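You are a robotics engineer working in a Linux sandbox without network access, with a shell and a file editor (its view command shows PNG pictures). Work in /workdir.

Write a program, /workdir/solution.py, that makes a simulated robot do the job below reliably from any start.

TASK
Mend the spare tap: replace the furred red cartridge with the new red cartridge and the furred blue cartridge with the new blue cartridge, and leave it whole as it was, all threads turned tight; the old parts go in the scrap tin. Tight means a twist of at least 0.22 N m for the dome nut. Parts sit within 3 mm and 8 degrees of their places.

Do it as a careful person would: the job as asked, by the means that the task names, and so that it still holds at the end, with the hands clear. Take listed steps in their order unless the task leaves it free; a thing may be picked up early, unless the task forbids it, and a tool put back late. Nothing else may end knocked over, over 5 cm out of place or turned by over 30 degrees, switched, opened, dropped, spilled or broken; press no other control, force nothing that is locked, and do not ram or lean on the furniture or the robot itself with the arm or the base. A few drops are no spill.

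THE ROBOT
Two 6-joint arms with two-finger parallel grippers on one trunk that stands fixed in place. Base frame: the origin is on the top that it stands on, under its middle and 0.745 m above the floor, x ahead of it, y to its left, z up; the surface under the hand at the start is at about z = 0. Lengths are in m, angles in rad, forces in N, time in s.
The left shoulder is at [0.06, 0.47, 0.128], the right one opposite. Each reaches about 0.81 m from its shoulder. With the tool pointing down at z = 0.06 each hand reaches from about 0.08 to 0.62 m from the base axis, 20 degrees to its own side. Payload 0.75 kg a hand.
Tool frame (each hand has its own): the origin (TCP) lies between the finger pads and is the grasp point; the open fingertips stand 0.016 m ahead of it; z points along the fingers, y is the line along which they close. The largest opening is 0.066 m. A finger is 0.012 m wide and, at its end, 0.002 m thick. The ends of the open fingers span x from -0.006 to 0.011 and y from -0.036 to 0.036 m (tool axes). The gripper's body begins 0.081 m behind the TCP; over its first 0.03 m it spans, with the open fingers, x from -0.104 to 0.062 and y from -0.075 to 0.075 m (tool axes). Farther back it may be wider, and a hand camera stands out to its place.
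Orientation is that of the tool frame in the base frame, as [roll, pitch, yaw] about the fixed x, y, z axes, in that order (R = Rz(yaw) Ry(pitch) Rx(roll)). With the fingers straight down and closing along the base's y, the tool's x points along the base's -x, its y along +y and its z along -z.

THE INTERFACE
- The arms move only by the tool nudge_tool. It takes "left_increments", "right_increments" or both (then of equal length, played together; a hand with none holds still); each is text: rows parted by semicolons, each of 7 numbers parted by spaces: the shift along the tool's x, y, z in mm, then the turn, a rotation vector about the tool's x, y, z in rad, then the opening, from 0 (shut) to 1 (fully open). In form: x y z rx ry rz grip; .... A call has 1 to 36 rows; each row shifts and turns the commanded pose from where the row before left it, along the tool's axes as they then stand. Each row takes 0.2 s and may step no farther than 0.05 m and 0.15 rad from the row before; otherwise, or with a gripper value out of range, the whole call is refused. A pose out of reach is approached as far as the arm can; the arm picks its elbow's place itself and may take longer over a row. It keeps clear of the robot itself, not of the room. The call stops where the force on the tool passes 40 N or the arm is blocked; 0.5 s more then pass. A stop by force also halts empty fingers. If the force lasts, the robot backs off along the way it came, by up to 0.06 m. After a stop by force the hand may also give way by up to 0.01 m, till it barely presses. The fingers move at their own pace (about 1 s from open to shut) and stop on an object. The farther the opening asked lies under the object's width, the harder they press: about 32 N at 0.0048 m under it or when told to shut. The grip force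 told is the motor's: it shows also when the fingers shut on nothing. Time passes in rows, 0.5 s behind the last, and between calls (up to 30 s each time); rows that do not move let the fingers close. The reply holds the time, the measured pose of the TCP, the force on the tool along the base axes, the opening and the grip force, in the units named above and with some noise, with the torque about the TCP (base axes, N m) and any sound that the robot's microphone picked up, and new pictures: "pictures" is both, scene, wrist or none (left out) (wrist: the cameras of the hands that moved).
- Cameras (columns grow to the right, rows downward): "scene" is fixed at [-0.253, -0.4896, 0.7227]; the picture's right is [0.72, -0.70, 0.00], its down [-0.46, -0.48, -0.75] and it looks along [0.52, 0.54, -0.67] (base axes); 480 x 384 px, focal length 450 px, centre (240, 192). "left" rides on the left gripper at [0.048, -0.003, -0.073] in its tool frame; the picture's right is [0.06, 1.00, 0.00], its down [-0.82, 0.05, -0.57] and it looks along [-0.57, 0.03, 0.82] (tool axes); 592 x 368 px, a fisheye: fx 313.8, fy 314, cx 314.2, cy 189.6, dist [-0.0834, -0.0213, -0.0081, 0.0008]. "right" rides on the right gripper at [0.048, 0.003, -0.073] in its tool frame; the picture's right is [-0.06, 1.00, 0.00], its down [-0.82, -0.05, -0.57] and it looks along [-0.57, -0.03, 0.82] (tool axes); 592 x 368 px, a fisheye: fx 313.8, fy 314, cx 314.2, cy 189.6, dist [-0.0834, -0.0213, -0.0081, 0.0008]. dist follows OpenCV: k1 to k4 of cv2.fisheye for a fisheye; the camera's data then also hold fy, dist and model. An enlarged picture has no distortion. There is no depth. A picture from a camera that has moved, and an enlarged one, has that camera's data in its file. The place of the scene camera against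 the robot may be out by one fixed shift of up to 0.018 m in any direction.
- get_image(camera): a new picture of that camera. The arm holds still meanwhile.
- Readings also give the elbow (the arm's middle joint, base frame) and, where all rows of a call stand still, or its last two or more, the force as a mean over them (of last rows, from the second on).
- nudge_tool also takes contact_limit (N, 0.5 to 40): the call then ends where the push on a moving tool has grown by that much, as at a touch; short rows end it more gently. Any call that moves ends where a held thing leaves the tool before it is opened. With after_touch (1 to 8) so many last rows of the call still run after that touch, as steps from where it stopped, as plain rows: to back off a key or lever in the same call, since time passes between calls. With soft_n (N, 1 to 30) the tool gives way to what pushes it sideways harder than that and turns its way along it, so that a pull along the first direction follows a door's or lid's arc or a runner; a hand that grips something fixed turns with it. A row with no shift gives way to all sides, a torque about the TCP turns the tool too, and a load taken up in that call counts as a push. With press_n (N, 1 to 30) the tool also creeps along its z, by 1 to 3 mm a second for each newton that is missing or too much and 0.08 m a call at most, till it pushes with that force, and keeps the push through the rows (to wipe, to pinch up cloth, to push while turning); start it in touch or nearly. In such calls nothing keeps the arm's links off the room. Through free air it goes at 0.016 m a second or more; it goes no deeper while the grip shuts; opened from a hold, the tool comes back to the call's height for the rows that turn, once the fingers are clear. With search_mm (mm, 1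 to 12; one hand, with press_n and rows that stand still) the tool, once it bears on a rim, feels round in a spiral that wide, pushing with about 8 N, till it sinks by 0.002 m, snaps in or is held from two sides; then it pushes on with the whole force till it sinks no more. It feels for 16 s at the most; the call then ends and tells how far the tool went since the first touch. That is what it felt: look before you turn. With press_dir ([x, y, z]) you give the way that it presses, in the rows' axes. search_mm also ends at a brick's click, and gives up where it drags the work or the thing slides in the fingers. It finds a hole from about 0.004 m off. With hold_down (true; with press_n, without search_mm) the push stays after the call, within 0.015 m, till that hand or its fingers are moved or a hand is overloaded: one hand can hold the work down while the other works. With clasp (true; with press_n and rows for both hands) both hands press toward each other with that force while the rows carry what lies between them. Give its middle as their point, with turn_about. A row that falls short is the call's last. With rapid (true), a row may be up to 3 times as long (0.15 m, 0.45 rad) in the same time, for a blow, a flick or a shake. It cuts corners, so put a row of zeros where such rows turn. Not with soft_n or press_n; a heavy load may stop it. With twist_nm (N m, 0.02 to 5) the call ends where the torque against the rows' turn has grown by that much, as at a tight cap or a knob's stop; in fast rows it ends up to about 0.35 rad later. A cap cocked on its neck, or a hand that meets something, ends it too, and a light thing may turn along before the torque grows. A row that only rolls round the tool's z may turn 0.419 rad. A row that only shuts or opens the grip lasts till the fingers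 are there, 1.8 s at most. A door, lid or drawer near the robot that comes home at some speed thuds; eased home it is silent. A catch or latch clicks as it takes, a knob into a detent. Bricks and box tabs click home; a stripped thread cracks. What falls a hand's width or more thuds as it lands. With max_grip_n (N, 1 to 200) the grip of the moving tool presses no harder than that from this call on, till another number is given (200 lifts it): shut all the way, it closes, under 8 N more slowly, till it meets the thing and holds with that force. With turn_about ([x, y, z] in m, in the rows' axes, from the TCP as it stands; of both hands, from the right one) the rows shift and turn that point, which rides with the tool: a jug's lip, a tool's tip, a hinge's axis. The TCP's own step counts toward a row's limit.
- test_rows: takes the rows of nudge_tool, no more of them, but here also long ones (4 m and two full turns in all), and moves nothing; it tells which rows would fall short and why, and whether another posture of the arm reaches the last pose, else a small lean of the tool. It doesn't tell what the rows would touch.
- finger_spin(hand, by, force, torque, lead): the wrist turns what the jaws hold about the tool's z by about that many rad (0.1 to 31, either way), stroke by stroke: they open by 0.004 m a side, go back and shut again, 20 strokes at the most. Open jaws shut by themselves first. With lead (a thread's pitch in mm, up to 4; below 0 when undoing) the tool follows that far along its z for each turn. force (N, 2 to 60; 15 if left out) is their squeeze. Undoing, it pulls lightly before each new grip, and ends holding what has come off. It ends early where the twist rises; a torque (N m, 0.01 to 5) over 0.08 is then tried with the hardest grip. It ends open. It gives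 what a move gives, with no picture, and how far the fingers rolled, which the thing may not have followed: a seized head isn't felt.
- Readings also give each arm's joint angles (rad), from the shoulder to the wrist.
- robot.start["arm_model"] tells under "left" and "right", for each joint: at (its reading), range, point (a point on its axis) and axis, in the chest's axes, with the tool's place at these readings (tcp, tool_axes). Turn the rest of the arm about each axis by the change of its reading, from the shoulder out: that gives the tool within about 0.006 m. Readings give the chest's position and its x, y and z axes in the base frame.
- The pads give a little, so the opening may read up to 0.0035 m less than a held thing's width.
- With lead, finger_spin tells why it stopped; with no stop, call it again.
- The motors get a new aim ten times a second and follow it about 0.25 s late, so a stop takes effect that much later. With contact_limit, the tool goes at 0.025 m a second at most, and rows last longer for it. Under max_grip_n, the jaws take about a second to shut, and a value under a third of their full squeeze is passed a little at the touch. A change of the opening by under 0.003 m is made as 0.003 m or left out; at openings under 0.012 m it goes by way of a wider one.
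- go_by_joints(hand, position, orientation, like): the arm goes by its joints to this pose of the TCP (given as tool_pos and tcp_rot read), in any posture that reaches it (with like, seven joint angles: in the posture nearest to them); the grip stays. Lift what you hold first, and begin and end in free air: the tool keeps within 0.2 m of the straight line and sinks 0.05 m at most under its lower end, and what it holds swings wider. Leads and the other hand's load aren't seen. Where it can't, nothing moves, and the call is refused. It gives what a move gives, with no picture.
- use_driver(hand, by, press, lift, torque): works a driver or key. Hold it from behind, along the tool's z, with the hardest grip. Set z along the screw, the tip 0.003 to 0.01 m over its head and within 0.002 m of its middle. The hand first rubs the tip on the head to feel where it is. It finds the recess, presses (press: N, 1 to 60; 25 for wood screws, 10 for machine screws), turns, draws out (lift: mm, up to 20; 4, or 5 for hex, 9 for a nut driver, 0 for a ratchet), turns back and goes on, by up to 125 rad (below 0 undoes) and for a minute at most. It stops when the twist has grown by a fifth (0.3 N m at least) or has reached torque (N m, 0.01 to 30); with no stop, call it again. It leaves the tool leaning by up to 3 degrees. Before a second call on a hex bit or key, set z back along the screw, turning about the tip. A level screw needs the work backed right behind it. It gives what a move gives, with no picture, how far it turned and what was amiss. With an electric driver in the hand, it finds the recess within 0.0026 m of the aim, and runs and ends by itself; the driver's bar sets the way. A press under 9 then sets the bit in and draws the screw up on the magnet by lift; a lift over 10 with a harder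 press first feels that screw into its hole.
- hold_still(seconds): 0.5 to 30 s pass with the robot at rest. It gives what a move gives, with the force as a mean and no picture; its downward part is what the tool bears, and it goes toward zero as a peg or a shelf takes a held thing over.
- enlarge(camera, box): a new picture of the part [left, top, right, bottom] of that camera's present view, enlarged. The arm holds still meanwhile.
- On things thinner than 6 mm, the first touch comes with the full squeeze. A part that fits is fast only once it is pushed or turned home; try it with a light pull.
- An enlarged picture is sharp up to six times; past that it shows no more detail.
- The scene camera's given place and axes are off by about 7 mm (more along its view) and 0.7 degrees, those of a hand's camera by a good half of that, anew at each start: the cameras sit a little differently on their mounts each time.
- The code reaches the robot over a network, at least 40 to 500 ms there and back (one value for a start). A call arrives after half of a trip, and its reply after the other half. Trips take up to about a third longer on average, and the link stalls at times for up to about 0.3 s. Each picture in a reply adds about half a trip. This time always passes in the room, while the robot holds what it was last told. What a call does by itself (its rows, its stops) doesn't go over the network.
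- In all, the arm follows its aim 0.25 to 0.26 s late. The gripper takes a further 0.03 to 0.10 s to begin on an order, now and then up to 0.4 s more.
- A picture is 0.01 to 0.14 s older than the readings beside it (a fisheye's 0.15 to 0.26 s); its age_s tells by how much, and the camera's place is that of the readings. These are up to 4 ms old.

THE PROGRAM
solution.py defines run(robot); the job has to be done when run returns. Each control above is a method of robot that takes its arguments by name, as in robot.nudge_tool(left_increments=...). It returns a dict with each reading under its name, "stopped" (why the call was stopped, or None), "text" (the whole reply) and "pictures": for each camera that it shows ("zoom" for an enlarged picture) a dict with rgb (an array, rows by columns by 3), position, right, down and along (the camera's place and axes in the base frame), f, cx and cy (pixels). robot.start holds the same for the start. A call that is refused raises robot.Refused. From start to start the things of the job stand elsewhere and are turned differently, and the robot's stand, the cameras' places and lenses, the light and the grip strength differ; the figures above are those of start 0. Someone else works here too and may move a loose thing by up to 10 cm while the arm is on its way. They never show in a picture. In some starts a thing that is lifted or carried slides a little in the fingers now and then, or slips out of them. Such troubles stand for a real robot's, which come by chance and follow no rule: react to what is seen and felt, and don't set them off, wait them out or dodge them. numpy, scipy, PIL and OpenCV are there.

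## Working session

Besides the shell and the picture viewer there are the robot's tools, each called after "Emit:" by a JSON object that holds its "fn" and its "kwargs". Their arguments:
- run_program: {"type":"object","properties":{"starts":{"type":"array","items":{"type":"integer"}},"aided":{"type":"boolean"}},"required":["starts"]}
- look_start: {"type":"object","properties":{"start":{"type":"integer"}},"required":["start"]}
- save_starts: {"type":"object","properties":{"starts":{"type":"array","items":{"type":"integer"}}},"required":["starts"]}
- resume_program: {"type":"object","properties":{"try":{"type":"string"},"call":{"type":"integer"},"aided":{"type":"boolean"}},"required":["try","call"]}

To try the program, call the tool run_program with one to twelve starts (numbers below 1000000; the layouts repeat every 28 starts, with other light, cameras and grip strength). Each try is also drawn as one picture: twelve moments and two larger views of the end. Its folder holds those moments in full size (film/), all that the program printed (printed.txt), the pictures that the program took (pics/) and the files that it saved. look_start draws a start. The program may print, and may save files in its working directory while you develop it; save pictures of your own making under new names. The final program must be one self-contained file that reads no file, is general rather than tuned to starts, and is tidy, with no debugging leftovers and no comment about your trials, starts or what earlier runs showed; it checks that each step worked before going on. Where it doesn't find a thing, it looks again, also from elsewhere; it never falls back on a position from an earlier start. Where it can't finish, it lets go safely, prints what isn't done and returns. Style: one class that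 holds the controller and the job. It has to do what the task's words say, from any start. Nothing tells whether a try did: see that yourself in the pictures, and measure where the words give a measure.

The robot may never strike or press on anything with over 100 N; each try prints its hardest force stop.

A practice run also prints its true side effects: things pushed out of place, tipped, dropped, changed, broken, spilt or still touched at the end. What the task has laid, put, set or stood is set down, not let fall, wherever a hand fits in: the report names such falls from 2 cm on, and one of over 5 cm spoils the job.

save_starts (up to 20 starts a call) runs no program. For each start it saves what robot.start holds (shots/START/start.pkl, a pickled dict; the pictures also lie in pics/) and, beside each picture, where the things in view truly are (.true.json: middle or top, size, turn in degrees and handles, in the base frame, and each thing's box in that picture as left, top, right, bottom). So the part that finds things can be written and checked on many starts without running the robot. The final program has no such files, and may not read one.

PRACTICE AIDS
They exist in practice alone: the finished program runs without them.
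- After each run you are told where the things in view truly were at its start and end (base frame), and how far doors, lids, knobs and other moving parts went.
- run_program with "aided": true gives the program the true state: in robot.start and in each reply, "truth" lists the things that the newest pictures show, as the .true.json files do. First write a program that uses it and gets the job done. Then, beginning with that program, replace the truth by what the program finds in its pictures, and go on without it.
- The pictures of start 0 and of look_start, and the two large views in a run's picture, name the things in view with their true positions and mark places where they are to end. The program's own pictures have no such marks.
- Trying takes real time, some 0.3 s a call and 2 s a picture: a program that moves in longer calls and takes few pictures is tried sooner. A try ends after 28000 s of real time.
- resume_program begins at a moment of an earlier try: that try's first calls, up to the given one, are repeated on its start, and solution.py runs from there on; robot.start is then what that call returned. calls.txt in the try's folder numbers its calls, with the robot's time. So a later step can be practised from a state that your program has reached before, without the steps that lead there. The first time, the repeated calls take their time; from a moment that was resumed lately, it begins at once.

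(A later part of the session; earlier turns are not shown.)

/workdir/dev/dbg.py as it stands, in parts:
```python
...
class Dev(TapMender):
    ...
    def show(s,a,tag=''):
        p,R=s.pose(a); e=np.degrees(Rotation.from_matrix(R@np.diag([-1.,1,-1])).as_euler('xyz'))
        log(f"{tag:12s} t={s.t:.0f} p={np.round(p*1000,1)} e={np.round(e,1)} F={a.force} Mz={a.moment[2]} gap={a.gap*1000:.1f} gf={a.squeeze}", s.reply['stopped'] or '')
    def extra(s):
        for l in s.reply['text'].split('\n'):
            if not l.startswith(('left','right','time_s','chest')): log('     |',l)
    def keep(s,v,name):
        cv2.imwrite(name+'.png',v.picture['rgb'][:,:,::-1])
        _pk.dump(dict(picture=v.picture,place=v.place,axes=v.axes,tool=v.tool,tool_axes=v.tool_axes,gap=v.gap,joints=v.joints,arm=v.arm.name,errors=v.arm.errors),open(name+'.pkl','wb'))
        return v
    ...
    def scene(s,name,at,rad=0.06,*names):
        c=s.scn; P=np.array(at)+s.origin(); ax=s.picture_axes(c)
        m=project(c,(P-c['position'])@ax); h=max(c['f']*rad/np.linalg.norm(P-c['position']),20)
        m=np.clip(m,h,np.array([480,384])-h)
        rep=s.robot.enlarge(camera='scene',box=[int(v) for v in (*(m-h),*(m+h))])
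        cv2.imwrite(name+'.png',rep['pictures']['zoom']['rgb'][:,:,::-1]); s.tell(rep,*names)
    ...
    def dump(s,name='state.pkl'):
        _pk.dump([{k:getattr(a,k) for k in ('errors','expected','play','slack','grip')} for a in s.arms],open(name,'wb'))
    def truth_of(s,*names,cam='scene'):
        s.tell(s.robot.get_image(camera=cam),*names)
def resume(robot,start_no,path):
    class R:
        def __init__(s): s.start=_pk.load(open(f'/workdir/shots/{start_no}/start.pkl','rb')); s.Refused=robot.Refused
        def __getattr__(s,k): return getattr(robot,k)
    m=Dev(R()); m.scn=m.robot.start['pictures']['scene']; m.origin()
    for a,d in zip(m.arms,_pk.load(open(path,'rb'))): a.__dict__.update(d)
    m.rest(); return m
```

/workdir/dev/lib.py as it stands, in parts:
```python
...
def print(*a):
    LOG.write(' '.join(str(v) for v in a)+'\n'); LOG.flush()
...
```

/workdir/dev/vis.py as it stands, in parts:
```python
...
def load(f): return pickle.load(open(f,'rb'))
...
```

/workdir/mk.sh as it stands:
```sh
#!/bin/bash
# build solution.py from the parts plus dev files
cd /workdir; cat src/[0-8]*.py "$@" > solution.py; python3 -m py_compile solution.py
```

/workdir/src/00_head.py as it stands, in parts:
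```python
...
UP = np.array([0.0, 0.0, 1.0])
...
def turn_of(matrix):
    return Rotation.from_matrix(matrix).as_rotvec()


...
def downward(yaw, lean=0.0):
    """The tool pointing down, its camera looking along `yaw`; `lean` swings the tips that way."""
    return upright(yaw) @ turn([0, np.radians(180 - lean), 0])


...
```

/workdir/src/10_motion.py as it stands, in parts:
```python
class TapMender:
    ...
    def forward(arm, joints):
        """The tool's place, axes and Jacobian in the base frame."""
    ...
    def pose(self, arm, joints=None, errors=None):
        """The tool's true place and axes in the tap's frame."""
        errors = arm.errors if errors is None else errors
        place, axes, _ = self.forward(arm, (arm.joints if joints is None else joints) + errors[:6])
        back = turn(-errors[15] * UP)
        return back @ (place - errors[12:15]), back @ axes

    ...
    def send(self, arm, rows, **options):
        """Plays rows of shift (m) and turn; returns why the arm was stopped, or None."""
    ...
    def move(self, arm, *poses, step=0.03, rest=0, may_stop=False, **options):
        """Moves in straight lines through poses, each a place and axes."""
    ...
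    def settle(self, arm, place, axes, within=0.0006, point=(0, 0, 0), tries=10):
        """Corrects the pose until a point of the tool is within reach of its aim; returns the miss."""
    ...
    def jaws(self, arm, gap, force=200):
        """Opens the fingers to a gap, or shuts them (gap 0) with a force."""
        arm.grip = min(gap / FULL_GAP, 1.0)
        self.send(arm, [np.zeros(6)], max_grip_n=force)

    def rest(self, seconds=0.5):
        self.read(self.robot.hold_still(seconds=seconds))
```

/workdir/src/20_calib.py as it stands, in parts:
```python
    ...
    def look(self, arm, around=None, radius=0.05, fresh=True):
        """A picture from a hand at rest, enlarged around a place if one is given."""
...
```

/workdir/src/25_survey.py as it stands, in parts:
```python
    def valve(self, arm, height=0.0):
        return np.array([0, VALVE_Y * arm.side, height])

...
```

```bash
cd /workdir/runs/015_start8; grep -v "0. 90. 86\|leaflet" log.txt | cut -c1-150 | sed 's/\[0.057, 0.057, 0.032\]//'
```

```text
over cap     t=622 p=[  0.4 -84.6 162. ] e=[ 0.  -0.1 90. ] F=[12.  14.2  3.7] Mz=0.01 gap=0.0 gf=22.0 
touch        t=624 p=[  1.6 -85.4 156. ] e=[-0.2  0.2 89.8] F=[2.4 2.3 6.6] Mz=0.03 gap=0.0 gf=22.4 
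push         t=626 p=[  1.8 -85.5 155.8] e=[-0.4  0.  89.7] F=[-0.4  0.9 11.7] Mz=0.0 gap=0.0 gf=22.2 
   lag [ 0.04  0.6   0.09 -0.02  0.31 -0.06] tau [ 0.5  -2.81 -1.28  0.07  0.11  0.  ]
push         t=627 p=[  1.8 -85.5 155.7] e=[-0.4  0.  89.7] F=[ 7.3  9.3 22.4] Mz=-0.01 gap=0.0 gf=22.3 
   lag [ 0.04  1.07  0.39 -0.01  0.33 -0.06] tau [ 0.39 -6.75 -6.72  0.27 -1.68  0.04]
push         t=629 p=[  1.6 -85.6 155.5] e=[-0.5 -0.1 89.7] F=[ 7.   8.4 22.2] Mz=0.01 gap=0.0 gf=22.2 
   lag [ 0.01  1.73  0.42  0.04  0.64 -0.1 ] tau [ 0.24 -7.22 -7.02  0.2  -2.07 -0.  ]
push         t=631 p=[  1.8 -85.6 155.1] e=[-0.5 -0.2 89.7] F=[10.  13.  30.8] Mz=0.03 gap=0.0 gf=22.0 
   lag [ 0.06  2.22  0.63 -0.03  0.82 -0.02] tau [  0.62 -10.4  -10.41   0.32  -2.67  -0.  ]
push         t=633 p=[  1.8 -85.6 155. ] e=[-0.5 -0.2 89.7] F=[ 3.7  4.7 30.3] Mz=-0.02 gap=0.0 gf=21.9 
   lag [ 0.06  2.69  0.94 -0.02  0.83 -0.02] tau [  0.23 -10.94  -8.22   0.19  -1.07   0.03]
push         t=634 p=[  1.4 -85.9 155.6] e=[-0.4 -0.2 89.7] F=[-2.4 -1.8  1.8] Mz=0.0 gap=0.3 gf=1.3 stopped in row 3 (right hand): the force on the t
     | stops so far: 1, the hardest at 40 N
     | stopped in row 3 (right hand): the force on the tool passed its limit at 40 N (the readings are from after the stop); the commanded pose is now
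   lag [ 0.09  3.23  1.28 -0.1   0.67  0.01] tau [0.37 1.73 2.71 0.01 1.03 0.02]
     T cold tap head [  1. -90. 124.] yaw -88.0 tilt 0 [0.108, 0.14] 
     T spare tap [-41.   1.  79.] yaw -90.0 tilt 0 [0.009, 0.15] [0.27, 0.203, 0.141]
undone       t=634 p=[  1.4 -85.9 155.6] e=[-0.4 -0.2 89.7] F=[-2.4 -1.8  1.8] Mz=0.0 gap=0.3 gf=1.3 stopped in row 3 (right hand): the force on the t
up           t=635 p=[ -0.2 -87.9 170.5] e=[ 0.2  0.4 90. ] F=[-1.8 -0.3 -7.4] Mz=-0.02 gap=0.0 gf=0.1 
     T cold tap head [  1. -90. 124.] yaw -88.0 tilt 0 [0.108, 0.14] 
     T spare tap [-41.   1.  79.] yaw -90.0 tilt 0 [0.009, 0.15] [0.27, 0.203, 0.141]
   lag [ 0.15  1.59  0.97 -0.24 -0.66  0.2 ] tau [-0.61 -4.17 -4.46 -0.07 -0.89  0.02]
   lag [ 0.53  1.59 -0.21 -0.42  0.16  0.39] tau [-0.84 -1.12  1.08 -0.16  1.45  0.03]
   lag [ 0.2   1.65 -0.26 -0.38  0.14  0.55] tau [-0.36 -3.73 -4.61 -0.09 -1.3  -0.05]
   lag [ 0.26  0.8   0.06 -0.09 -0.01  0.52] tau [-0.7  -3.42 -7.01 -0.05 -3.36 -0.01]
   lag [ 0.36  0.96 -0.89 -0.19 -0.38  0.25] tau [-0.85 -0.51 -1.24 -0.31 -0.21 -0.03]
   lag [ 0.06  1.24  0.11 -0.5  -0.38  0.33] tau [-0.79 -3.49 -6.79 -0.05 -3.38  0.02]
   lag [ 0.28  1.3  -0.43 -0.11 -0.28  0.25] tau [-0.85 -3.26 -6.89 -0.14 -3.19 -0.  ]
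   lag [ 0.04  1.48 -1.21 -0.24 -0.18  0.27] tau [-0.41  0.24  0.23 -0.17  0.19  0.  ]
```

```bash
cd /workdir; grep -v "settle \[" runs/008_start8/log.txt | cut -c1-170 | tail -22; python3 - <<'EOF'
import pickle
s=pickle.load(open('/workdir/shots/8/start.pkl','rb'))
print(s.keys()); print(s['text'][:1500])
EOF
```

```text
[('fingers', 60, 100), ('fingers', 55, 91), ('tap', 203, 96), ('cap', 24, 100), ('tap', 166, 95), ('cap', 24, 100), ('tap', 110, 93), ('cap', 24, 100), ('tap', 96, 97), (
[ 0.01 -0.33  0.35 -2.82  2.06  2.31] [-2.76  5.54  2.56] [-0.27 -0.22 -0.44] [-1.3  -8.91  1.33] play [0.13 1.1  0.44 0.24 0.26 0.24]
over         t=131 p=[ -0.1 -90.1 160.1] e=[ 0.2 -0.3 90.1] F=[ 4.   4.9 -3.4] Mz=0.02 gap=66.0 gf=0.1 
down         t=134 p=[  0.9 -91.6 124.4] e=[-0.2  0.1 89.8] F=[1.9 1.4 5.3] Mz=0.01 gap=66.0 gf=0.1 
settled      t=140 p=[ -0.4 -89.6 126.5] e=[ 0.2  0.  90.2] F=[-8.8 -8.3 -1.8] Mz=0.01 gap=66.0 gf=0.0 
grip         t=141 p=[ -0.3 -89.6 126.4] e=[ 0.2  0.1 90.3] F=[-5.8 -6.1 -0.7] Mz=-0.04 gap=53.4 gf=33.2 
     T cold tap head [  0. -90. 123.] yaw -90.0 tilt 0 [0.107, 0.139] [0.057, 0.057, 0.032]
pull0.13     t=143 p=[ -0.4 -89.6 126.7] e=[ 0.3  0.2 90.2] F=[ -2.   -0.7 -17.8] Mz=0.09 gap=53.4 gf=32.5 
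pull0.135    t=144 p=[ -0.5 -90.3 129.1] e=[ 0.4  0.4 90.1] F=[ -2.5   1.  -21.2] Mz=0.0 gap=53.4 gf=33.5 
     | heard: pop
pull0.14     t=145 p=[ -0.4 -90.1 135.5] e=[ 0.5  0.8 89.7] F=[ -0.5   0.5 -23.6] Mz=-0.05 gap=53.4 gf=32.5 
pull0.15     t=146 p=[  0.2 -89.9 166. ] e=[-1.3 -1.3 89.6] F=[ 2.2  2.6 -5.1] Mz=-0.03 gap=53.4 gf=33.1 
pull0.16     t=148 p=[ -1.1 -90.9 166.3] e=[-0.9 -1.2 90.1] F=[-7.1 -7.8 -6.1] Mz=0.03 gap=53.4 gf=32.9 
pull0.17     t=148 p=[  0.4 -91.6 174.2] e=[-0.5 -0.2 89.9] F=[-10.4 -11.7  -6.4] Mz=0.02 gap=53.4 gf=32.3 
     T dome nut [ 0. 90. 86.] yaw -90.0 tilt 0 [0.069, 0.104] [0.047, 0.047, 0.035]
     T dome nut [  0. -90.  86.] yaw -90.0 tilt 0 [0.069, 0.104] [0.047, 0.047, 0.035]
     T cold tap head [  0. -92. 172.] yaw -90.0 tilt 1 [0.155, 0.188] [0.057, 0.057, 0.032]
     T furred red cartridge [-2. 90. 94.] yaw -90.0 tilt 0 [0.063, 0.125] [0.025, 0.029, 0.062]
     T furred blue cartridge [ -2. -90.  94.] yaw -90.0 tilt 0 [0.063, 0.125] [0.025, 0.029, 0.062]
dict_keys(['stopped', 'text', 'time_s', 'left_tool_pos', 'left_tcp_rot', 'left_force', 'left_moment', 'left_finger_gap', 'left_grasp_force', 'left_joint angles', 'left_elbow', 'right_tool_pos', 'right_tcp_rot', 'right_force', 'right_moment', 'right_finger_gap', 'right_grasp_force', 'right_joint angles', 'right_elbow', 'chest position', 'chest axes', 'pictures', 'arm_model'])
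time_s: 0.0
left_tool_pos: [0.2856, 0.052, 0.2885]
left_tcp_rot: [3.13, -0.005, 3.14]
left_force: [0.2, 0.6, 0.3]
left_moment: [-0.02, 0.0, 0.01]
left_finger_gap: 0.066
left_grasp_force: 0.0
left_joint angles: [1.077, 0.574, 0.0, 0.51, 0.0, 2.072, 1.073]
left_elbow: [0.1611, 0.2829, 0.3483]
right_tool_pos: [0.3107, -0.1702, 0.2885]
right_tcp_rot: [-3.131, -0.01, -3.14]
right_force: [-0.1, 0.6, 0.5]
right_moment: [-0.01, 0.0, -0.01]
right_finger_gap: 0.066
right_grasp_force: 0.0
right_joint angles: [0.874, 0.145, 0.0, 1.183, 0.002, 1.827, 0.871]
right_elbow: [0.126, -0.392, 0.4159]
chest position: [-0.0003, -0.0001, 0.1279]
chest axes: [[1.0, -0.0002, 0.0], [0.0002, 1.0, 0.0], [0.0, 0.0, 1.0]]
```

```bash
cd /workdir; tail -1 runs/015_start8/calls.txt; cat > dev/e11.py <<'EOF'
def run(robot):
    m=resume(robot,8,'/workdir/runs/015_start8/state.pkl'); a=m.right
    V=m.valve(a)+[.0007,.0005,0]; R=downward(92)
    def capz(tag):
        m.move(a,(V+.175*UP,R)); m.jaws(a,.066); m.move(a,(V+[0,-.0,.15],R)); m.keep(m.look(a,V+.125*UP,.03),tag); m.scene('s'+tag,V+.11*UP,.035,'cold')
    def pull():
        m.move(a,(V+.127*UP,R),step=.01); m.settle(a,V+.127*UP,R); m.jaws(a,0); m.show(a,'regrip')
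        for k in range(6):
            m.send(a,[np.r_[0,0,-.001,0,0,0]]*4+[np.zeros(6)]*2); m.show(a,'pull'); m.extra()
            if m.pose(a)[0][2]>.132: break
        m.jaws(a,.06); m.show(a,'open'); m.truth_of('cold')
    capz('a'); pull()
    for F in (15,25,30):
        m.move(a,(V+.175*UP,R)); m.jaws(a,0)
        C=V-R@[.0046,0,.0155]
        m.move(a,(C+.146*UP,R)); m.settle(a,C+.143*UP,R); m.show(a,'over cap')
        m.send(a,[np.zeros(6)]*30,press_n=F); m.show(a,f'press{F}'); m.extra(); m.truth_of('cold')
        capz(f'b{F}'); pull()
    m.dump()
EOF
./mk.sh dev/dbg.py dev/e11.py
```

```text
464 650.0 s nudge_tool
```

Emit:
{"fn": "resume_program", "kwargs": {"try": "015_start8", "call": 464, "aided": true}}

```text
start 8: the program crashed; ended at 747 s after 75 calls; force stops 2, the hardest at 48 N; side effects: dm cold head is still touched; picture: runs/016_start8/film.png
truly, at the start (base frame, m): new red cartridge middle [0.247, -0.235, 0.04], turned 122.0 degrees; new blue cartridge middle [0.466, -0.092, 0.04], turned -88.0 degrees; dome nut middle [0.36, 0.04, 0.086], turned -90.0 degrees; hot tap head middle [0.36, 0.04, 0.123], turned -90.0 degrees; dome nut middle [0.36, -0.14, 0.086], turned -90.0 degrees; cold tap head middle [0.36, -0.14, 0.123], turned -90.0 degrees; scrap top [0.36, 0.178, 0.013], turned -90.0 degrees; spare tap middle [0.319, -0.05, 0.079], turned -90.0 degrees; green work board middle [0.33, -0.05, 0.005], turned -90.0 degrees; scrap tin middle [0.36, 0.178, 0.021], turned -90.0 degrees; spare tap leaflet middle [0.649, -0.01, 0.133], turned -89.0 degrees
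truly, at the end (base frame, m): new red cartridge middle [0.247, -0.234, 0.04], turned 122.0 degrees; new blue cartridge middle [0.466, -0.092, 0.04], turned -88.0 degrees; dome nut middle [0.36, 0.041, 0.086], turned -90.0 degrees; hot tap head middle [0.36, 0.041, 0.123], turned -90.0 degrees; dome nut middle [0.36, -0.139, 0.086], turned 39.0 degrees; cold tap head middle [0.36, -0.138, 0.125], turned -89.0 degrees; furred blue cartridge middle [0.358, -0.139, 0.094], turned -89.0 degrees; scrap top [0.36, 0.179, 0.013], turned -90.0 degrees; spare tap middle [0.319, -0.049, 0.079], turned -90.0 degrees; green work board middle [0.33, -0.049, 0.004], turned -90.0 degrees; scrap tin middle [0.36, 0.179, 0.021], turned -90.0 degrees; spare tap leaflet middle [0.649, -0.01, 0.133], turned -89.0 degrees
Traceback (most recent call last):
  File "solution.py", line 625, in run
    capz(f'b{F}'); pull()
                   ~~~~^^
  File "solution.py", line 614, in pull
    m.move(a,(V+.127*UP,R),step=.01); m.settle(a,V+.127*UP,R); m.jaws(a,0); m.show(a,'regrip')
    ~~~~~~^^^^^^^^^^^^^^^^^^^^^^^^^^
  File "solution.py", line 281, in move
    raise Trouble(f"the {arm.name} arm was stopped: {stopped}")
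<run_path>.Trouble: the right arm was stopped: stopped in row 3 (right hand): the force on the tool passed its limit at 48 N (the readings are from after the stop); the commanded pose is now the measured one
```

```bash
cd /workdir/runs/016_start8; grep -v "0. 90. 86\|leaflet" log.txt | cut -c1-150 | sed 's/\[0.057, 0.057, 0.032\]//'
```

```text
     T cold tap head [  1. -90. 124.] yaw -88.0 tilt 0 [0.108, 0.14] 
regrip       t=664 p=[  0.7 -89.4 126.1] e=[-0.4  0.  91.5] F=[-6.1 -6.2 -0.3] Mz=0.02 gap=53.0 gf=32.6 
pull         t=666 p=[  0.9 -89.3 126.1] e=[-0.2  0.3 91.5] F=[-13.1 -13.3  -8.1] Mz=-0.02 gap=53.0 gf=33.2 
     | stops so far: 1, the hardest at 40 N
pull         t=667 p=[  0.9 -89.3 126.4] e=[ 0.   0.4 91.5] F=[-10.6 -10.5 -12.6] Mz=-0.03 gap=53.0 gf=32.8 
     | stops so far: 1, the hardest at 40 N
pull         t=669 p=[  0.8 -89.3 126.6] e=[ 0.3  0.7 91.5] F=[ -9.3 -10.2 -18. ] Mz=0.0 gap=53.0 gf=33.0 
     | stops so far: 1, the hardest at 40 N
pull         t=671 p=[  0.4 -89.5 127.9] e=[ 0.5  0.9 91.5] F=[ -9.6  -9.1 -18.7] Mz=-0.05 gap=53.0 gf=32.7 
     | stops so far: 1, the hardest at 40 N
pull         t=673 p=[  0.5 -89.6 131.4] e=[ 0.7  1.  91.5] F=[-10.3 -10.1 -19.9] Mz=-0.05 gap=53.0 gf=33.4 
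     | stops so far: 1, the hardest at 40 N
pull         t=674 p=[  0.6 -89.7 132.8] e=[ 0.8  1.  91.4] F=[ -5.6  -5.9 -18.1] Mz=-0.05 gap=53.0 gf=32.8 
     | stops so far: 1, the hardest at 40 N
open         t=676 p=[  1.9 -90.2 136.2] e=[ 0.7  1.3 91.2] F=[ 1.8  3.3 -2.5] Mz=-0.02 gap=60.2 gf=0.1 
     T cold tap head [  1. -90. 130.] yaw -88.0 tilt 1 [0.114, 0.147] 
over cap     t=686 p=[  0.3 -84.6 159.8] e=[-0.4 -0.2 92.5] F=[ 4.3  4.2 18.8] Mz=0.02 gap=0.0 gf=25.5 
press15      t=692 p=[  0.3 -84.3 155.6] e=[-0.5 -0.3 92.6] F=[ 5.5  2.7 20.1] Mz=0.01 gap=0.0 gf=25.3 
     | stops so far: 1, the hardest at 40 N
     T cold tap head [  0. -89. 124.] yaw -88.0 tilt 0 [0.108, 0.14] 
     T cold tap head [  0. -89. 124.] yaw -88.0 tilt 0 [0.108, 0.14] 
regrip       t=706 p=[  0.3 -90.2 126.5] e=[ 0.   0.6 92.2] F=[-5.3 -6.9 -0.1] Mz=-0.01 gap=53.0 gf=33.4 
pull         t=708 p=[  0.3 -90.2 126.5] e=[ 0.2  0.6 92.2] F=[ -9.8 -10.   -4.4] Mz=-0.01 gap=53.0 gf=33.2 
     | stops so far: 1, the hardest at 40 N
pull         t=710 p=[  0.3 -90.2 126.7] e=[ 0.4  1.  92.2] F=[-10.5 -10.7 -13. ] Mz=-0.03 gap=53.0 gf=33.3 
     | stops so far: 1, the hardest at 40 N
pull         t=712 p=[  0.3 -90.3 126.9] e=[ 0.7  1.1 92.2] F=[-10.5  -9.2 -16.2] Mz=-0.03 gap=53.0 gf=33.1 
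     | stops so far: 1, the hardest at 40 N
pull         t=713 p=[  0.5 -90.9 128.1] e=[ 0.9  1.4 92.2] F=[ -8.9 -10.1 -19.6] Mz=-0.08 gap=53.0 gf=33.1 
     | stops so far: 1, the hardest at 40 N
pull         t=715 p=[  0.4 -91.1 131.8] e=[ 1.1  1.6 92.1] F=[ -9.4  -9.4 -19.7] Mz=-0.05 gap=53.0 gf=33.3 
     | stops so far: 1, the hardest at 40 N
pull         t=717 p=[  0.4 -91.  134.1] e=[ 1.2  1.7 92.1] F=[ -8.8  -9.2 -20.3] Mz=-0.03 gap=53.0 gf=33.3 
     | stops so far: 1, the hardest at 40 N
open         t=718 p=[  0.8 -90.3 139.3] e=[ 1.3  1.7 92.1] F=[-4.3 -4.6 -7.1] Mz=-0.03 gap=60.2 gf=0.0 
     T cold tap head [  0. -90. 132.] yaw -88.0 tilt 1 [0.116, 0.149] 
over cap     t=735 p=[  1.6 -84.7 159.4] e=[ 0.1  0.4 91.8] F=[ -2.  -16.9  24.2] Mz=0.0 gap=0.0 gf=25.5 
press25      t=742 p=[  2.8 -84.6 157.1] e=[-0.2  0.3 91.9] F=[ 6.3 -8.  32.5] Mz=0.06 gap=0.0 gf=25.4 
     | stops so far: 1, the hardest at 40 N
     T cold tap head [ -1. -88. 126.] yaw -89.0 tilt 4 [0.108, 0.144] 
     T cold tap head [  0. -88. 125.] yaw -89.0 tilt 4 [0.106, 0.143] 
```

```bash
cd /workdir; grep -n "enlarge" runs/008_start8/calls.txt | sed -n 3,6p; cat > dev/e12.py <<'EOF'
def run(robot):
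    m=resume(robot,8,'/workdir/runs/008_start8/state.pkl'); a=m.right; a.grip=1
    V=m.valve(a); R=downward(90)
    def touch():
        m.move(a,(V+.175*UP,R)); m.jaws(a,0)
        C=V-R@[.0046,0,.0155]
        m.move(a,(C+.146*UP,R)); m.settle(a,C+.143*UP,R); m.show(a,'over cap')
        m.send(a,[np.zeros(6)]*20,press_n=12); m.show(a,'press'); m.extra(); m.truth_of('cold'); m.rest(); m.show(a,'after')
        m.send(a,[np.r_[0,0,-.01,0,0,0]]*3); m.show(a,'back')
        m.move(a,(V+.175*UP,R)); m.jaws(a,.066)
    def rows(d,n,tag,until):
        for k in range(n):
            st=m.send(a,[np.r_[0,0,d,0,0,0]]*4+[np.zeros(6)]*2); m.show(a,tag); m.extra()
            if st or until(): break
    touch()
    m.move(a,(V+.127*UP,R),step=.01); m.settle(a,V+.127*UP,R); m.jaws(a,0); m.show(a,'grip')
    rows(-.001,10,'pull',lambda:m.pose(a)[0][2]>.131); m.truth_of('cold')
    rows(.0015,12,'push',lambda:a.force[2]>30); m.truth_of('cold')
    rows(-.0015,12,'pull',lambda:m.pose(a)[0][2]>.131); m.truth_of('cold')
    m.dump()
EOF
./mk.sh dev/dbg.py dev/e12.py
```

```text
91:91 132.6 s enlarge
92:92 132.7 s enlarge
100:100 142.2 s enlarge
101:101 142.3 s enlarge
```

Emit:
{"fn": "resume_program", "kwargs": {"try": "008_start8", "call": 92, "aided": true}}

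```text
start 8: the program ran to its end; ended at 219 s after 57 calls; force stops 0; side effects: dm cold head is still touched; picture: runs/017_start8/film.png
truly, at the start (base frame, m): new red cartridge middle [0.247, -0.235, 0.04], turned 122.0 degrees; new blue cartridge middle [0.466, -0.092, 0.04], turned -88.0 degrees; dome nut middle [0.36, 0.04, 0.086], turned -90.0 degrees; hot tap head middle [0.36, 0.04, 0.123], turned -90.0 degrees; dome nut middle [0.36, -0.14, 0.086], turned -90.0 degrees; cold tap head middle [0.36, -0.14, 0.123], turned -90.0 degrees; scrap top [0.36, 0.178, 0.013], turned -90.0 degrees; spare tap middle [0.319, -0.05, 0.079], turned -90.0 degrees; green work board middle [0.33, -0.05, 0.005], turned -90.0 degrees; scrap tin middle [0.36, 0.178, 0.021], turned -90.0 degrees; spare tap leaflet middle [0.649, -0.01, 0.133], turned -89.0 degrees
truly, at the end (base frame, m): new red cartridge middle [0.247, -0.235, 0.04], turned 122.0 degrees; new blue cartridge middle [0.466, -0.092, 0.04], turned -88.0 degrees; dome nut middle [0.359, 0.037, 0.086], turned -92.0 degrees; hot tap head middle [0.359, 0.037, 0.123], turned -92.0 degrees; dome nut middle [0.353, -0.143, 0.086], turned -89.0 degrees; cold tap head middle [0.355, -0.141, 0.138], turned -90.0 degrees; furred blue cartridge middle [0.352, -0.143, 0.094], turned -90.0 degrees; scrap top [0.36, 0.178, 0.013], turned -90.0 degrees; spare tap middle [0.315, -0.051, 0.079], turned -92.0 degrees; green work board middle [0.33, -0.05, 0.005], turned -90.0 degrees; scrap tin middle [0.36, 0.178, 0.021], turned -90.0 degrees; spare tap leaflet middle [0.649, -0.01, 0.133], turned -89.0 degrees
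```

```bash
cd /workdir/runs/017_start8; grep -v "0. 90. 86\|leaflet\|so far" log.txt | cut -c1-120 | sed 's/\[0.057, 0.057, 0.032\]//'
```

```text
over cap     t=144 p=[  0.4 -86.1 158.4] e=[-0.1  0.3 90.7] F=[10.3  9.2  0.2] Mz=0.01 gap=0.0 gf=25.9 
press        t=149 p=[ -0.3 -87.  154.7] e=[-1.4 -1.2 90.6] F=[ 5.3  4.  18.2] Mz=0.02 gap=0.0 gf=25.3 
     T cold tap head [  0. -90. 123.] yaw -90.0 tilt 0 [0.107, 0.139] 
after        t=150 p=[ -0.2 -87.  154.7] e=[-1.5 -1.2 90.6] F=[ 4.9  4.6 17.6] Mz=0.02 gap=0.0 gf=25.5 
back         t=151 p=[ -3.9 -87.6 169.5] e=[-0.6 -0.2 90.6] F=[-5.7 -8.2 -5.9] Mz=0.02 gap=0.0 gf=26.0 
grip         t=165 p=[ -0.1 -89.3 127.8] e=[-0.2 -0.1 90.3] F=[-2.4 -1.1  2.1] Mz=-0.03 gap=53.7 gf=33.1 
pull         t=167 p=[ -0.1 -89.3 127.9] e=[-0.2 -0.2 90.3] F=[-2.7 -0.6  0.3] Mz=-0.03 gap=53.7 gf=33.1 
pull         t=168 p=[ -0.1 -89.3 128. ] e=[-0.1  0.  90.2] F=[ -9.5  -9.6 -13.1] Mz=-0.07 gap=53.7 gf=32.6 
pull         t=170 p=[ -0.1 -89.4 128.2] e=[ 0.2  0.2 90.2] F=[ -8.8  -6.9 -16.4] Mz=-0.03 gap=53.7 gf=33.1 
pull         t=172 p=[ -0.2 -89.6 128.5] e=[ 0.5  0.6 90.4] F=[ -9.1  -4.6 -20.9] Mz=-0.03 gap=53.7 gf=32.8 
pull         t=174 p=[ -0.4 -90.1 130.4] e=[ 0.9  0.8 90.5] F=[ -6.6  -5.1 -19.3] Mz=0.04 gap=53.9 gf=32.8 
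     | heard: pop
pull         t=175 p=[ -0.8 -90.4 131.9] e=[ 1.1  0.9 90.5] F=[ -7.3  -5.6 -22.2] Mz=-0.01 gap=53.9 gf=33.3 
     T cold tap head [ -1. -91. 127.] yaw -90.0 tilt 0 [0.111, 0.143] 
push         t=177 p=[ -0.7 -90.3 132. ] e=[ 1.1  0.9 90.4] F=[ 5.3  7.1 -3.4] Mz=0.04 gap=53.9 gf=33.3 
push         t=179 p=[ -0.6 -90.2 131.8] e=[ 1.   0.9 90.3] F=[5.9 8.7 6.1] Mz=0.04 gap=53.9 gf=32.8 
push         t=181 p=[ -0.1 -89.1 131.2] e=[ 0.6  0.3 90.3] F=[3.  4.1 9.3] Mz=0.02 gap=53.7 gf=33.0 
push         t=183 p=[  0.1 -88.6 130.8] e=[ 0.2 -0.1 90.3] F=[ 1.4  3.3 12.8] Mz=0.09 gap=53.6 gf=32.9 
push         t=184 p=[  0.3 -87.7 128. ] e=[-0.3 -0.7 90.3] F=[ 2.9  3.4 15.9] Mz=0.06 gap=53.0 gf=31.1 
push         t=186 p=[  0.9 -87.1 125.3] e=[-0.6 -1.  90.3] F=[ 1.6  1.5 17.1] Mz=0.0 gap=52.7 gf=29.5 
push         t=188 p=[  1.2 -86.4 123.5] e=[-0.9 -1.3 90.3] F=[ 1.2  3.2 20.6] Mz=0.04 gap=52.5 gf=29.0 
push         t=190 p=[  1.8 -85.8 116.3] e=[-1.2 -1.6 90.3] F=[-5.3 -4.4 11.3] Mz=-0.03 gap=50.5 gf=29.4 
push         t=192 p=[  2.1 -85.7 115.6] e=[-1.2 -1.5 90.3] F=[-5.2 -3.6 19. ] Mz=-0.02 gap=50.3 gf=29.0 
push         t=194 p=[  1.6 -85.6 108.3] e=[-1.2 -1.8 90.6] F=[ 2.5  3.2 25.7] Mz=0.21 gap=48.3 gf=29.8 
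push         t=196 p=[  0.5 -85.3 104.7] e=[-1.2 -2.  90.6] F=[-3.3 -3.7 23.9] Mz=0.12 gap=47.8 gf=29.3 
push         t=197 p=[  0.5 -85.   98.9] e=[-1.1 -1.8 90.4] F=[-5.7 -5.7 21.9] Mz=0.04 gap=46.2 gf=31.3 
     T cold tap head [  0. -89. 125.] yaw -90.0 tilt 4 [0.107, 0.144] 
pull         t=199 p=[  0.5 -84.9  99. ] e=[-1.1 -1.8 90.4] F=[ -9.1 -10.8  12.1] Mz=0.05 gap=46.2 gf=30.7 
pull         t=201 p=[  0.5 -85.   99.1] e=[-0.9 -1.4 90.4] F=[-9.5 -9.3  4.7] Mz=0.04 gap=46.2 gf=31.4 
pull         t=203 p=[  0.6 -85.1  99.2] e=[-0.7 -1.  90.4] F=[-9.1 -8.  -1.4] Mz=-0.01 gap=46.2 gf=30.9 
pull         t=204 p=[  0.6 -85.2  99.4] e=[-0.4 -0.7 90.6] F=[-8.7 -7.6 -9.6] Mz=-0.04 gap=46.2 gf=30.5 
pull         t=206 p=[  0.5 -85.5  99.7] e=[ 0.1 -0.3 90.7] F=[ -8.4  -6.9 -16.5] Mz=0.01 gap=46.2 gf=31.0 
pull         t=208 p=[ -0.5 -86.  100.1] e=[ 0.5  0.1 90.5] F=[ -7.5  -5.5 -22.8] Mz=-0.05 gap=46.2 gf=31.7 
pull         t=210 p=[ -3.5 -87.6 101. ] e=[ 1.4  0.7 89.9] F=[-10.1  -6.4 -27.1] Mz=-0.21 gap=46.4 gf=32.1 
pull         t=212 p=[ -4.6 -87.1 104.3] e=[ 1.7  1.1 90.1] F=[-12.1  -8.2 -31.4] Mz=-0.17 gap=46.6 gf=31.9 
pull         t=213 p=[ -6.3 -87.9 107.9] e=[ 2.3  1.6 90.3] F=[-11.2  -7.2 -29.4] Mz=-0.19 gap=46.1 gf=30.0 
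pull         t=215 p=[ -7.3 -87.9 110.9] e=[ 2.7  1.7 90.4] F=[-10.8  -5.6 -30.2] Mz=-0.18 gap=46.1 gf=30.2 
pull         t=217 p=[ -4.8 -91.2 117.5] e=[ 3.   2.5 90.4] F=[ -9.7  -6.6 -20.9] Mz=-0.1 gap=45.1 gf=33.0 
pull         t=219 p=[ -4.4 -90.7 121.7] e=[ 3.   2.7 90.4] F=[ -5.2  -0.4 -17.9] Mz=-0.08 gap=45.1 gf=32.6 
     T cold tap head [ -5. -91. 138.] yaw -90.0 tilt 6 [0.118, 0.158] 
```

```bash
cd /workdir; cat > dev/e12.py <<'EOF'
def run(robot):
    m=resume(robot,8,'/workdir/runs/008_start8/state.pkl'); a=m.right; a.grip=1
    V=m.valve(a); R=downward(90)
    K=np.array([220,220,220,20,20,20.])
    def go(q0,q1,n=3):
        p,A,_=m.forward(a,q0); p1,A1,_=m.forward(a,q1)
        return m.send(a,[np.r_[A.T@(p1-p),turn_of(A.T@A1)]/n]*n+[np.zeros(6)]*2)
    def force(F,n,tag,until):
        cmd=a.joints+a.slack; c0=cmd.copy(); J=m.forward(a,a.joints+a.errors[:6])[2]
        for k in range(n):
            new=cmd+J.T@[0,0,F,0,0,0]/K
            st=go(cmd,new); cmd=new; m.show(a,tag); m.extra()
            if st or until(): break
        m.truth_of('cold')
        if not st:
            lag=cmd-a.joints; go(cmd,a.joints+np.clip(lag,-a.play,a.play)); a.slack=np.clip(lag,-a.play,a.play)
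        m.show(a,'eased')
    def press():
        m.jaws(a,.066); m.truth_of('cold'); m.move(a,(V+.18*UP,R)); m.jaws(a,0)
        C=V-R@[.0046,0,.0155]
        m.move(a,(C+.158*UP,R)); m.settle(a,C+.156*UP,R); m.show(a,'over cap')
        m.move(a,(C+.145*UP,R),step=.003); m.show(a,'near')
        force(-3.5,12,'push',lambda:a.force[2]>29)
        m.move(a,(V+.18*UP,R)); m.jaws(a,.066)
    def pull(z):
        m.move(a,(V+.127*UP,R),step=.01); m.settle(a,V+.127*UP,R); m.jaws(a,0); m.show(a,'grip')
        force(3,12,'pull',lambda:m.pose(a)[0][2]>z)
    pull(.131); press()
    pull(.147); m.move(a,(V+.152*UP,R),step=.005); m.settle(a,V+.15*UP,R,.0003); m.truth_of('cold')
    for z in (.143,.139,.135):
        m.move(a,(V+z*UP,R),step=.002); m.show(a,'lower'); m.extra(); m.truth_of('cold')
    press(); pull(.131)
    m.dump()
EOF
./mk.sh dev/dbg.py dev/e12.py
```

```text
(no output)
```

Emit:
{"fn": "resume_program", "kwargs": {"try": "008_start8", "call": 92, "aided": true}}

```text
start 8: the program ran to its end; ended at 279 s after 112 calls; force stops 1, the hardest at 40 N; side effects: dm cold head is still touched; picture: runs/018_start8/film.png
truly, at the start (base frame, m): new red cartridge middle [0.247, -0.235, 0.04], turned 122.0 degrees; new blue cartridge middle [0.466, -0.092, 0.04], turned -88.0 degrees; dome nut middle [0.36, 0.04, 0.086], turned -90.0 degrees; hot tap head middle [0.36, 0.04, 0.123], turned -90.0 degrees; dome nut middle [0.36, -0.14, 0.086], turned -90.0 degrees; cold tap head middle [0.36, -0.14, 0.123], turned -90.0 degrees; scrap top [0.36, 0.178, 0.013], turned -90.0 degrees; spare tap middle [0.319, -0.05, 0.079], turned -90.0 degrees; green work board middle [0.33, -0.05, 0.005], turned -90.0 degrees; scrap tin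 middle [0.36, 0.178, 0.021], turned -90.0 degrees; spare tap leaflet middle [0.649, -0.01, 0.133], turned -89.0 degrees
truly, at the end (base frame, m): new red cartridge middle [0.247, -0.235, 0.04], turned 122.0 degrees; new blue cartridge middle [0.466, -0.092, 0.04], turned -88.0 degrees; dome nut middle [0.36, 0.04, 0.086], turned -90.0 degrees; hot tap head middle [0.36, 0.04, 0.123], turned -90.0 degrees; dome nut middle [0.36, -0.14, 0.086], turned -90.0 degrees; cold tap head middle [0.36, -0.138, 0.135], turned -90.0 degrees; furred blue cartridge middle [0.358, -0.14, 0.094], turned -90.0 degrees; scrap top [0.36, 0.178, 0.013], turned -90.0 degrees; spare tap middle [0.319, -0.05, 0.079], turned -90.0 degrees; green work board middle [0.33, -0.05, 0.005], turned -90.0 degrees; scrap tin middle [0.36, 0.178, 0.021], turned -90.0 degrees; spare tap leaflet middle [0.649, -0.01, 0.133], turned -89.0 degrees
```

```bash
cd /workdir/runs/018_start8; grep -v "0. 90. 86\|leaflet\|so far" log.txt | cut -c1-100 | sed 's/\[0.057, 0.057, 0.032\]//'
```

```text
grip         t=141 p=[ -0.  -89.7 125.9] e=[ 0.6  0.5 90.2] F=[-1.   1.   4.4] Mz=0.0 gap=53.4 gf=32
pull         t=143 p=[ -0.  -89.7 125.9] e=[ 0.6  0.5 90.2] F=[-0.6  0.8  1.3] Mz=-0.01 gap=53.4 gf=
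pull         t=144 p=[ -0.  -89.7 125.9] e=[ 0.6  0.5 90.2] F=[-1.5 -0.8 -1. ] Mz=-0.01 gap=53.4 gf=
pull         t=146 p=[ -0.1 -89.7 126. ] e=[ 0.6  0.5 90.2] F=[-10.8 -10.4 -14.1] Mz=-0.04 gap=53.4 
pull         t=147 p=[ -0.1 -89.7 126.1] e=[ 0.6  0.6 90.2] F=[-10.5 -11.9 -16.5] Mz=0.0 gap=53.4 gf
pull         t=149 p=[ -0.  -89.7 126.2] e=[ 0.6  0.6 90.2] F=[ -6.4  -5.4 -15.9] Mz=-0.03 gap=53.4 
pull         t=151 p=[ -0.  -89.7 126.2] e=[ 0.6  0.6 90.2] F=[  0.    1.5 -11.5] Mz=-0.02 gap=53.4 
pull         t=152 p=[  0.1 -89.3 128.7] e=[ 0.6  0.6 90.2] F=[ -8.1  -8.5 -18.9] Mz=-0.02 gap=53.4 
     | heard: pop
pull         t=154 p=[  0.2 -89.2 128.8] e=[ 0.6  0.6 90.3] F=[ -3.5  -2.2 -15.5] Mz=-0.01 gap=53.4 
pull         t=155 p=[  0.4 -89.2 129.1] e=[ 0.7  0.5 90.3] F=[ -5.6  -5.7 -17.2] Mz=-0.01 gap=53.4 
pull         t=157 p=[  0.7 -89.3 130.1] e=[ 0.7  0.5 90.3] F=[ -9.8  -9.5 -22.8] Mz=-0.05 gap=53.4 
pull         t=158 p=[  0.8 -89.2 131.3] e=[ 0.7  0.5 90.3] F=[ -2.9  -2.4 -17.5] Mz=-0.01 gap=53.4 
     T cold tap head [  1. -89. 128.] yaw -90.0 tilt 0 [0.112, 0.144] 
eased        t=160 p=[  0.9 -89.1 131.6] e=[ 0.7  0.5 90.4] F=[  0.2   0.2 -10.4] Mz=-0.03 gap=53.4 
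     T cold tap head [  1. -89. 128.] yaw -90.0 tilt 0 [0.112, 0.145] 
over cap     t=169 p=[ -0.3 -85.8 171. ] e=[-0.   0.1 90. ] F=[11.3 12.   1.9] Mz=-0.03 gap=0.0 gf=2
near         t=170 p=[ -0.3 -85.2 160. ] e=[ 0.  -0.  90.3] F=[ 4.8  3.8 14.7] Mz=0.05 gap=0.0 gf=26
push         t=172 p=[ -0.2 -85.2 159.8] e=[-0.   0.  89.9] F=[ 6.8  5.1 17.6] Mz=0.01 gap=0.0 gf=25
push         t=173 p=[ -0.4 -85.4 158. ] e=[-0.1 -0.2 89.9] F=[10.   9.1 18.5] Mz=0.04 gap=0.0 gf=25
push         t=175 p=[ -1.2 -85.8 157.7] e=[ 0.1 -0.1 89.9] F=[-3.2 -1.2 12.5] Mz=-0.01 gap=0.0 gf=2
push         t=176 p=[ -1.4 -85.8 156.5] e=[ 0.2  0.1 89.9] F=[-1.9 -3.  14.9] Mz=0.01 gap=0.0 gf=25
push         t=178 p=[ -1.1 -85.5 155.4] e=[ 0.2  0.1 89.9] F=[ 3.4  2.1 21.7] Mz=0.02 gap=0.0 gf=25
push         t=179 p=[ -1.2 -85.5 155.4] e=[ 0.1  0.1 89.8] F=[ 0.7 -0.9 21.3] Mz=0.08 gap=0.0 gf=25
push         t=181 p=[ -1.3 -85.7 155.2] e=[ 0.2  0.1 89.8] F=[ 1.6  1.3 25.2] Mz=0.02 gap=0.0 gf=25
push         t=183 p=[ -1.4 -85.7 155.1] e=[ 0.2  0.1 89.8] F=[ 5.3  6.4 32.3] Mz=0.03 gap=0.0 gf=25
     T cold tap head [  0. -90. 124.] yaw -90.0 tilt 1 [0.108, 0.14] 
eased        t=184 p=[ -1.4 -85.8 155.5] e=[ 0.2  0.1 89.8] F=[4.8 4.8 9.5] Mz=0.01 gap=0.0 gf=25.4 
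grip         t=191 p=[ -0.2 -90.1 126.2] e=[ 0.2  0.2 89.9] F=[3.9 3.3 6.3] Mz=0.04 gap=53.2 gf=33.3
pull         t=193 p=[ -0.2 -90.1 126.2] e=[ 0.2  0.2 89.9] F=[-1.4 -1.7  0.5] Mz=0.0 gap=53.2 gf=33
pull         t=194 p=[ -0.3 -90.1 126.3] e=[ 0.2  0.2 89.9] F=[ 0.6 -0.3  0.9] Mz=0.05 gap=53.2 gf=3
pull         t=196 p=[ -0.4 -90.2 126.4] e=[ 0.2  0.2 89.8] F=[-4.  -5.1 -6.4] Mz=-0.01 gap=53.2 gf=
pull         t=198 p=[ -0.4 -90.2 126.4] e=[ 0.2  0.2 89.8] F=[-4.4 -4.4 -8.6] Mz=-0.02 gap=53.2 gf=
pull         t=199 p=[ -0.4 -90.2 126.6] e=[ 0.2  0.2 89.8] F=[-0.3  0.1 -8.6] Mz=0.04 gap=53.0 gf=3
pull         t=201 p=[ -0.5 -90.2 126.8] e=[ 0.2  0.2 89.8] F=[ -6.5  -8.  -17.6] Mz=-0.04 gap=53.0 
pull         t=202 p=[ -0.5 -90.2 126.9] e=[ 0.2  0.2 89.7] F=[ -6.5  -7.7 -18.2] Mz=-0.03 gap=53.0 
pull         t=204 p=[ -0.3 -89.9 128. ] e=[ 0.2  0.2 89.7] F=[  2.1   0.5 -14.9] Mz=-0.01 gap=53.0 
pull         t=206 p=[  0.  -89.6 128.8] e=[ 0.2  0.1 89.7] F=[ -5.9  -6.6 -20.1] Mz=0.01 gap=53.0 g
pull         t=207 p=[ -0.  -89.4 130.2] e=[ 0.2  0.1 89.8] F=[  1.6   0.8 -17.8] Mz=-0.03 gap=53.0 
pull         t=209 p=[  0.1 -89.4 130.6] e=[ 0.2  0.1 89.8] F=[  0.7  -0.6 -19.6] Mz=0.0 gap=53.0 gf
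pull         t=210 p=[  0.1 -89.2 130.7] e=[ 0.1  0.2 89.8] F=[  5.    4.7 -15.6] Mz=0.04 gap=53.0 g
     T cold tap head [  0. -89. 128.] yaw -90.0 tilt 0 [0.112, 0.144] 
eased        t=212 p=[  0.1 -89.2 130.4] e=[ 0.1  0.1 89.8] F=[ -0.2  -0.9 -12.5] Mz=-0.02 gap=53.0 
     T cold tap head [  0. -90. 148.] yaw -90.0 tilt 3 [0.13, 0.165] 
lower        t=222 p=[  0.3 -89.7 144.1] e=[ 0.2  0.1 90.2] F=[2.4 3.2 5.4] Mz=0.02 gap=53.2 gf=33.1
     T cold tap head [  0. -90. 142.] yaw -90.0 tilt 3 [0.124, 0.159] 
lower        t=223 p=[ -0.3 -91.3 139.5] e=[-0.2 -0.1 90.1] F=[11.5 12.1  2.3] Mz=0.07 gap=53.2 gf=3
     T cold tap head [  0. -91. 137.] yaw -90.0 tilt 3 [0.119, 0.155] 
lower        t=224 p=[ -0.2 -90.9 139.1] e=[-0.2 -0.2 89.9] F=[-0.3 -1.3  9.6] Mz=0.05 gap=53.2 gf=3
     T cold tap head [  0. -91. 137.] yaw -90.0 tilt 2 [0.119, 0.155] 
     T cold tap head [  0. -91. 137.] yaw -90.0 tilt 2 [0.12, 0.155] 
over cap     t=237 p=[  0.8 -85.4 172.2] e=[ 0.3  0.1 89.5] F=[11.6 12.8  3.3] Mz=-0.01 gap=0.0 gf=2
near         t=238 p=[  0.8 -85.7 169. ] e=[-0.7 -0.6 90. ] F=[9.  9.3 6.6] Mz=-0.03 gap=0.0 gf=25.5
push         t=240 p=[ -0.6 -85.3 168.1] e=[-1.1 -0.8 90.3] F=[10.3 10.3 12.1] Mz=-0.01 gap=0.0 gf=2
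push         t=242 p=[ -1.7 -86.3 167.3] e=[-0.9 -0.5 90.3] F=[0.4 0.1 5.7] Mz=0.03 gap=0.0 gf=26.4 
push         t=243 p=[ -2.4 -86.4 167.3] e=[-0.7 -0.4 90.3] F=[2.1 4.2 9.9] Mz=-0.03 gap=0.0 gf=25.4
push         t=245 p=[ -2.8 -86.5 166.7] e=[-0.5 -0.4 90.3] F=[ 3.9  6.3 13.8] Mz=-0.02 gap=0.0 gf=2
push         t=246 p=[ -3.5 -86.  165.2] e=[-0.5 -0.3 90.5] F=[ 3.   4.4 14.5] Mz=0.0 gap=0.0 gf=25.
push         t=248 p=[ -3.5 -86.  165. ] e=[-0.5 -0.3 90.5] F=[ 4.8  5.5 19.9] Mz=-0.01 gap=0.0 gf=2
push         t=249 p=[ -3.4 -85.8 164.7] e=[-0.5 -0.4 90.6] F=[ 7.8 10.2 25.8] Mz=-0.01 gap=0.0 gf=2
push         t=251 p=[ -3.5 -86.  164.7] e=[-0.5 -0.3 90.6] F=[ 3.1  3.6 21.5] Mz=-0.05 gap=0.0 gf=2
push         t=252 p=[ -3.8 -85.9 164.6] e=[-0.5 -0.4 90.6] F=[-2.8 -1.2 -1.7] Mz=-0.02 gap=0.0 gf=0
     | stopped in row 4 (right hand): the force on the tool passed its limit at 40 N (the readings a
     T cold tap head [  0. -91. 133.] yaw -90.0 tilt 2 [0.115, 0.15] 
eased        t=252 p=[ -3.8 -85.9 164.6] e=[-0.5 -0.4 90.6] F=[-2.8 -1.2 -1.7] Mz=-0.02 gap=0.0 gf=0
grip         t=263 p=[ -0.5 -89.6 128. ] e=[-0.5 -0.  90. ] F=[ -8.5 -11.3  -1.2] Mz=-0.03 gap=51.9 
pull         t=265 p=[ -0.5 -89.6 128.1] e=[-0.4  0.1 90. ] F=[-1.3 -3.6 -0.7] Mz=0.0 gap=51.9 gf=33
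pull         t=266 p=[ -0.5 -89.6 128.2] e=[-0.4  0.1 90. ] F=[-13.2 -14.   -9.1] Mz=0.03 gap=51.9 g
pull         t=268 p=[ -0.4 -89.5 128.3] e=[-0.4  0.1 90. ] F=[-6.  -4.7 -5.3] Mz=0.0 gap=51.9 gf=33
pull         t=270 p=[ -0.4 -89.5 128.3] e=[-0.2  0.1 90. ] F=[ -9.  -10.2 -10.1] Mz=-0.02 gap=51.9 
pull         t=271 p=[ -0.4 -89.4 128.4] e=[-0.2  0.1 90. ] F=[ -5.3  -6.5 -10.3] Mz=-0.01 gap=51.9 
pull         t=273 p=[ -0.2 -88.6 129.8] e=[-0.4  0.  90. ] F=[ -4.8  -4.5 -11.6] Mz=-0.04 gap=51.9 
pull         t=274 p=[ -0.2 -88.5 129.8] e=[-0.2 -0.2 90.1] F=[-3.5 -1.9 -8.5] Mz=-0.01 gap=51.9 gf=
pull         t=276 p=[ -0.  -88.3 130. ] e=[-0.3 -0.2 90.1] F=[ -7.5  -8.  -13.7] Mz=-0.02 gap=51.9 
pull         t=277 p=[  0.1 -87.3 131.2] e=[-0.3 -0.4 90.3] F=[-10.   -9.  -20.9] Mz=0.04 gap=51.9 g
     T cold tap head [  0. -89. 135.] yaw -90.0 tilt 4 [0.117, 0.154] 
eased        t=279 p=[  0.1 -87.2 131.1] e=[-0.3 -0.4 90.3] F=[ 2.6  4.4 -4.8] Mz=-0.05 gap=51.9 gf=
```

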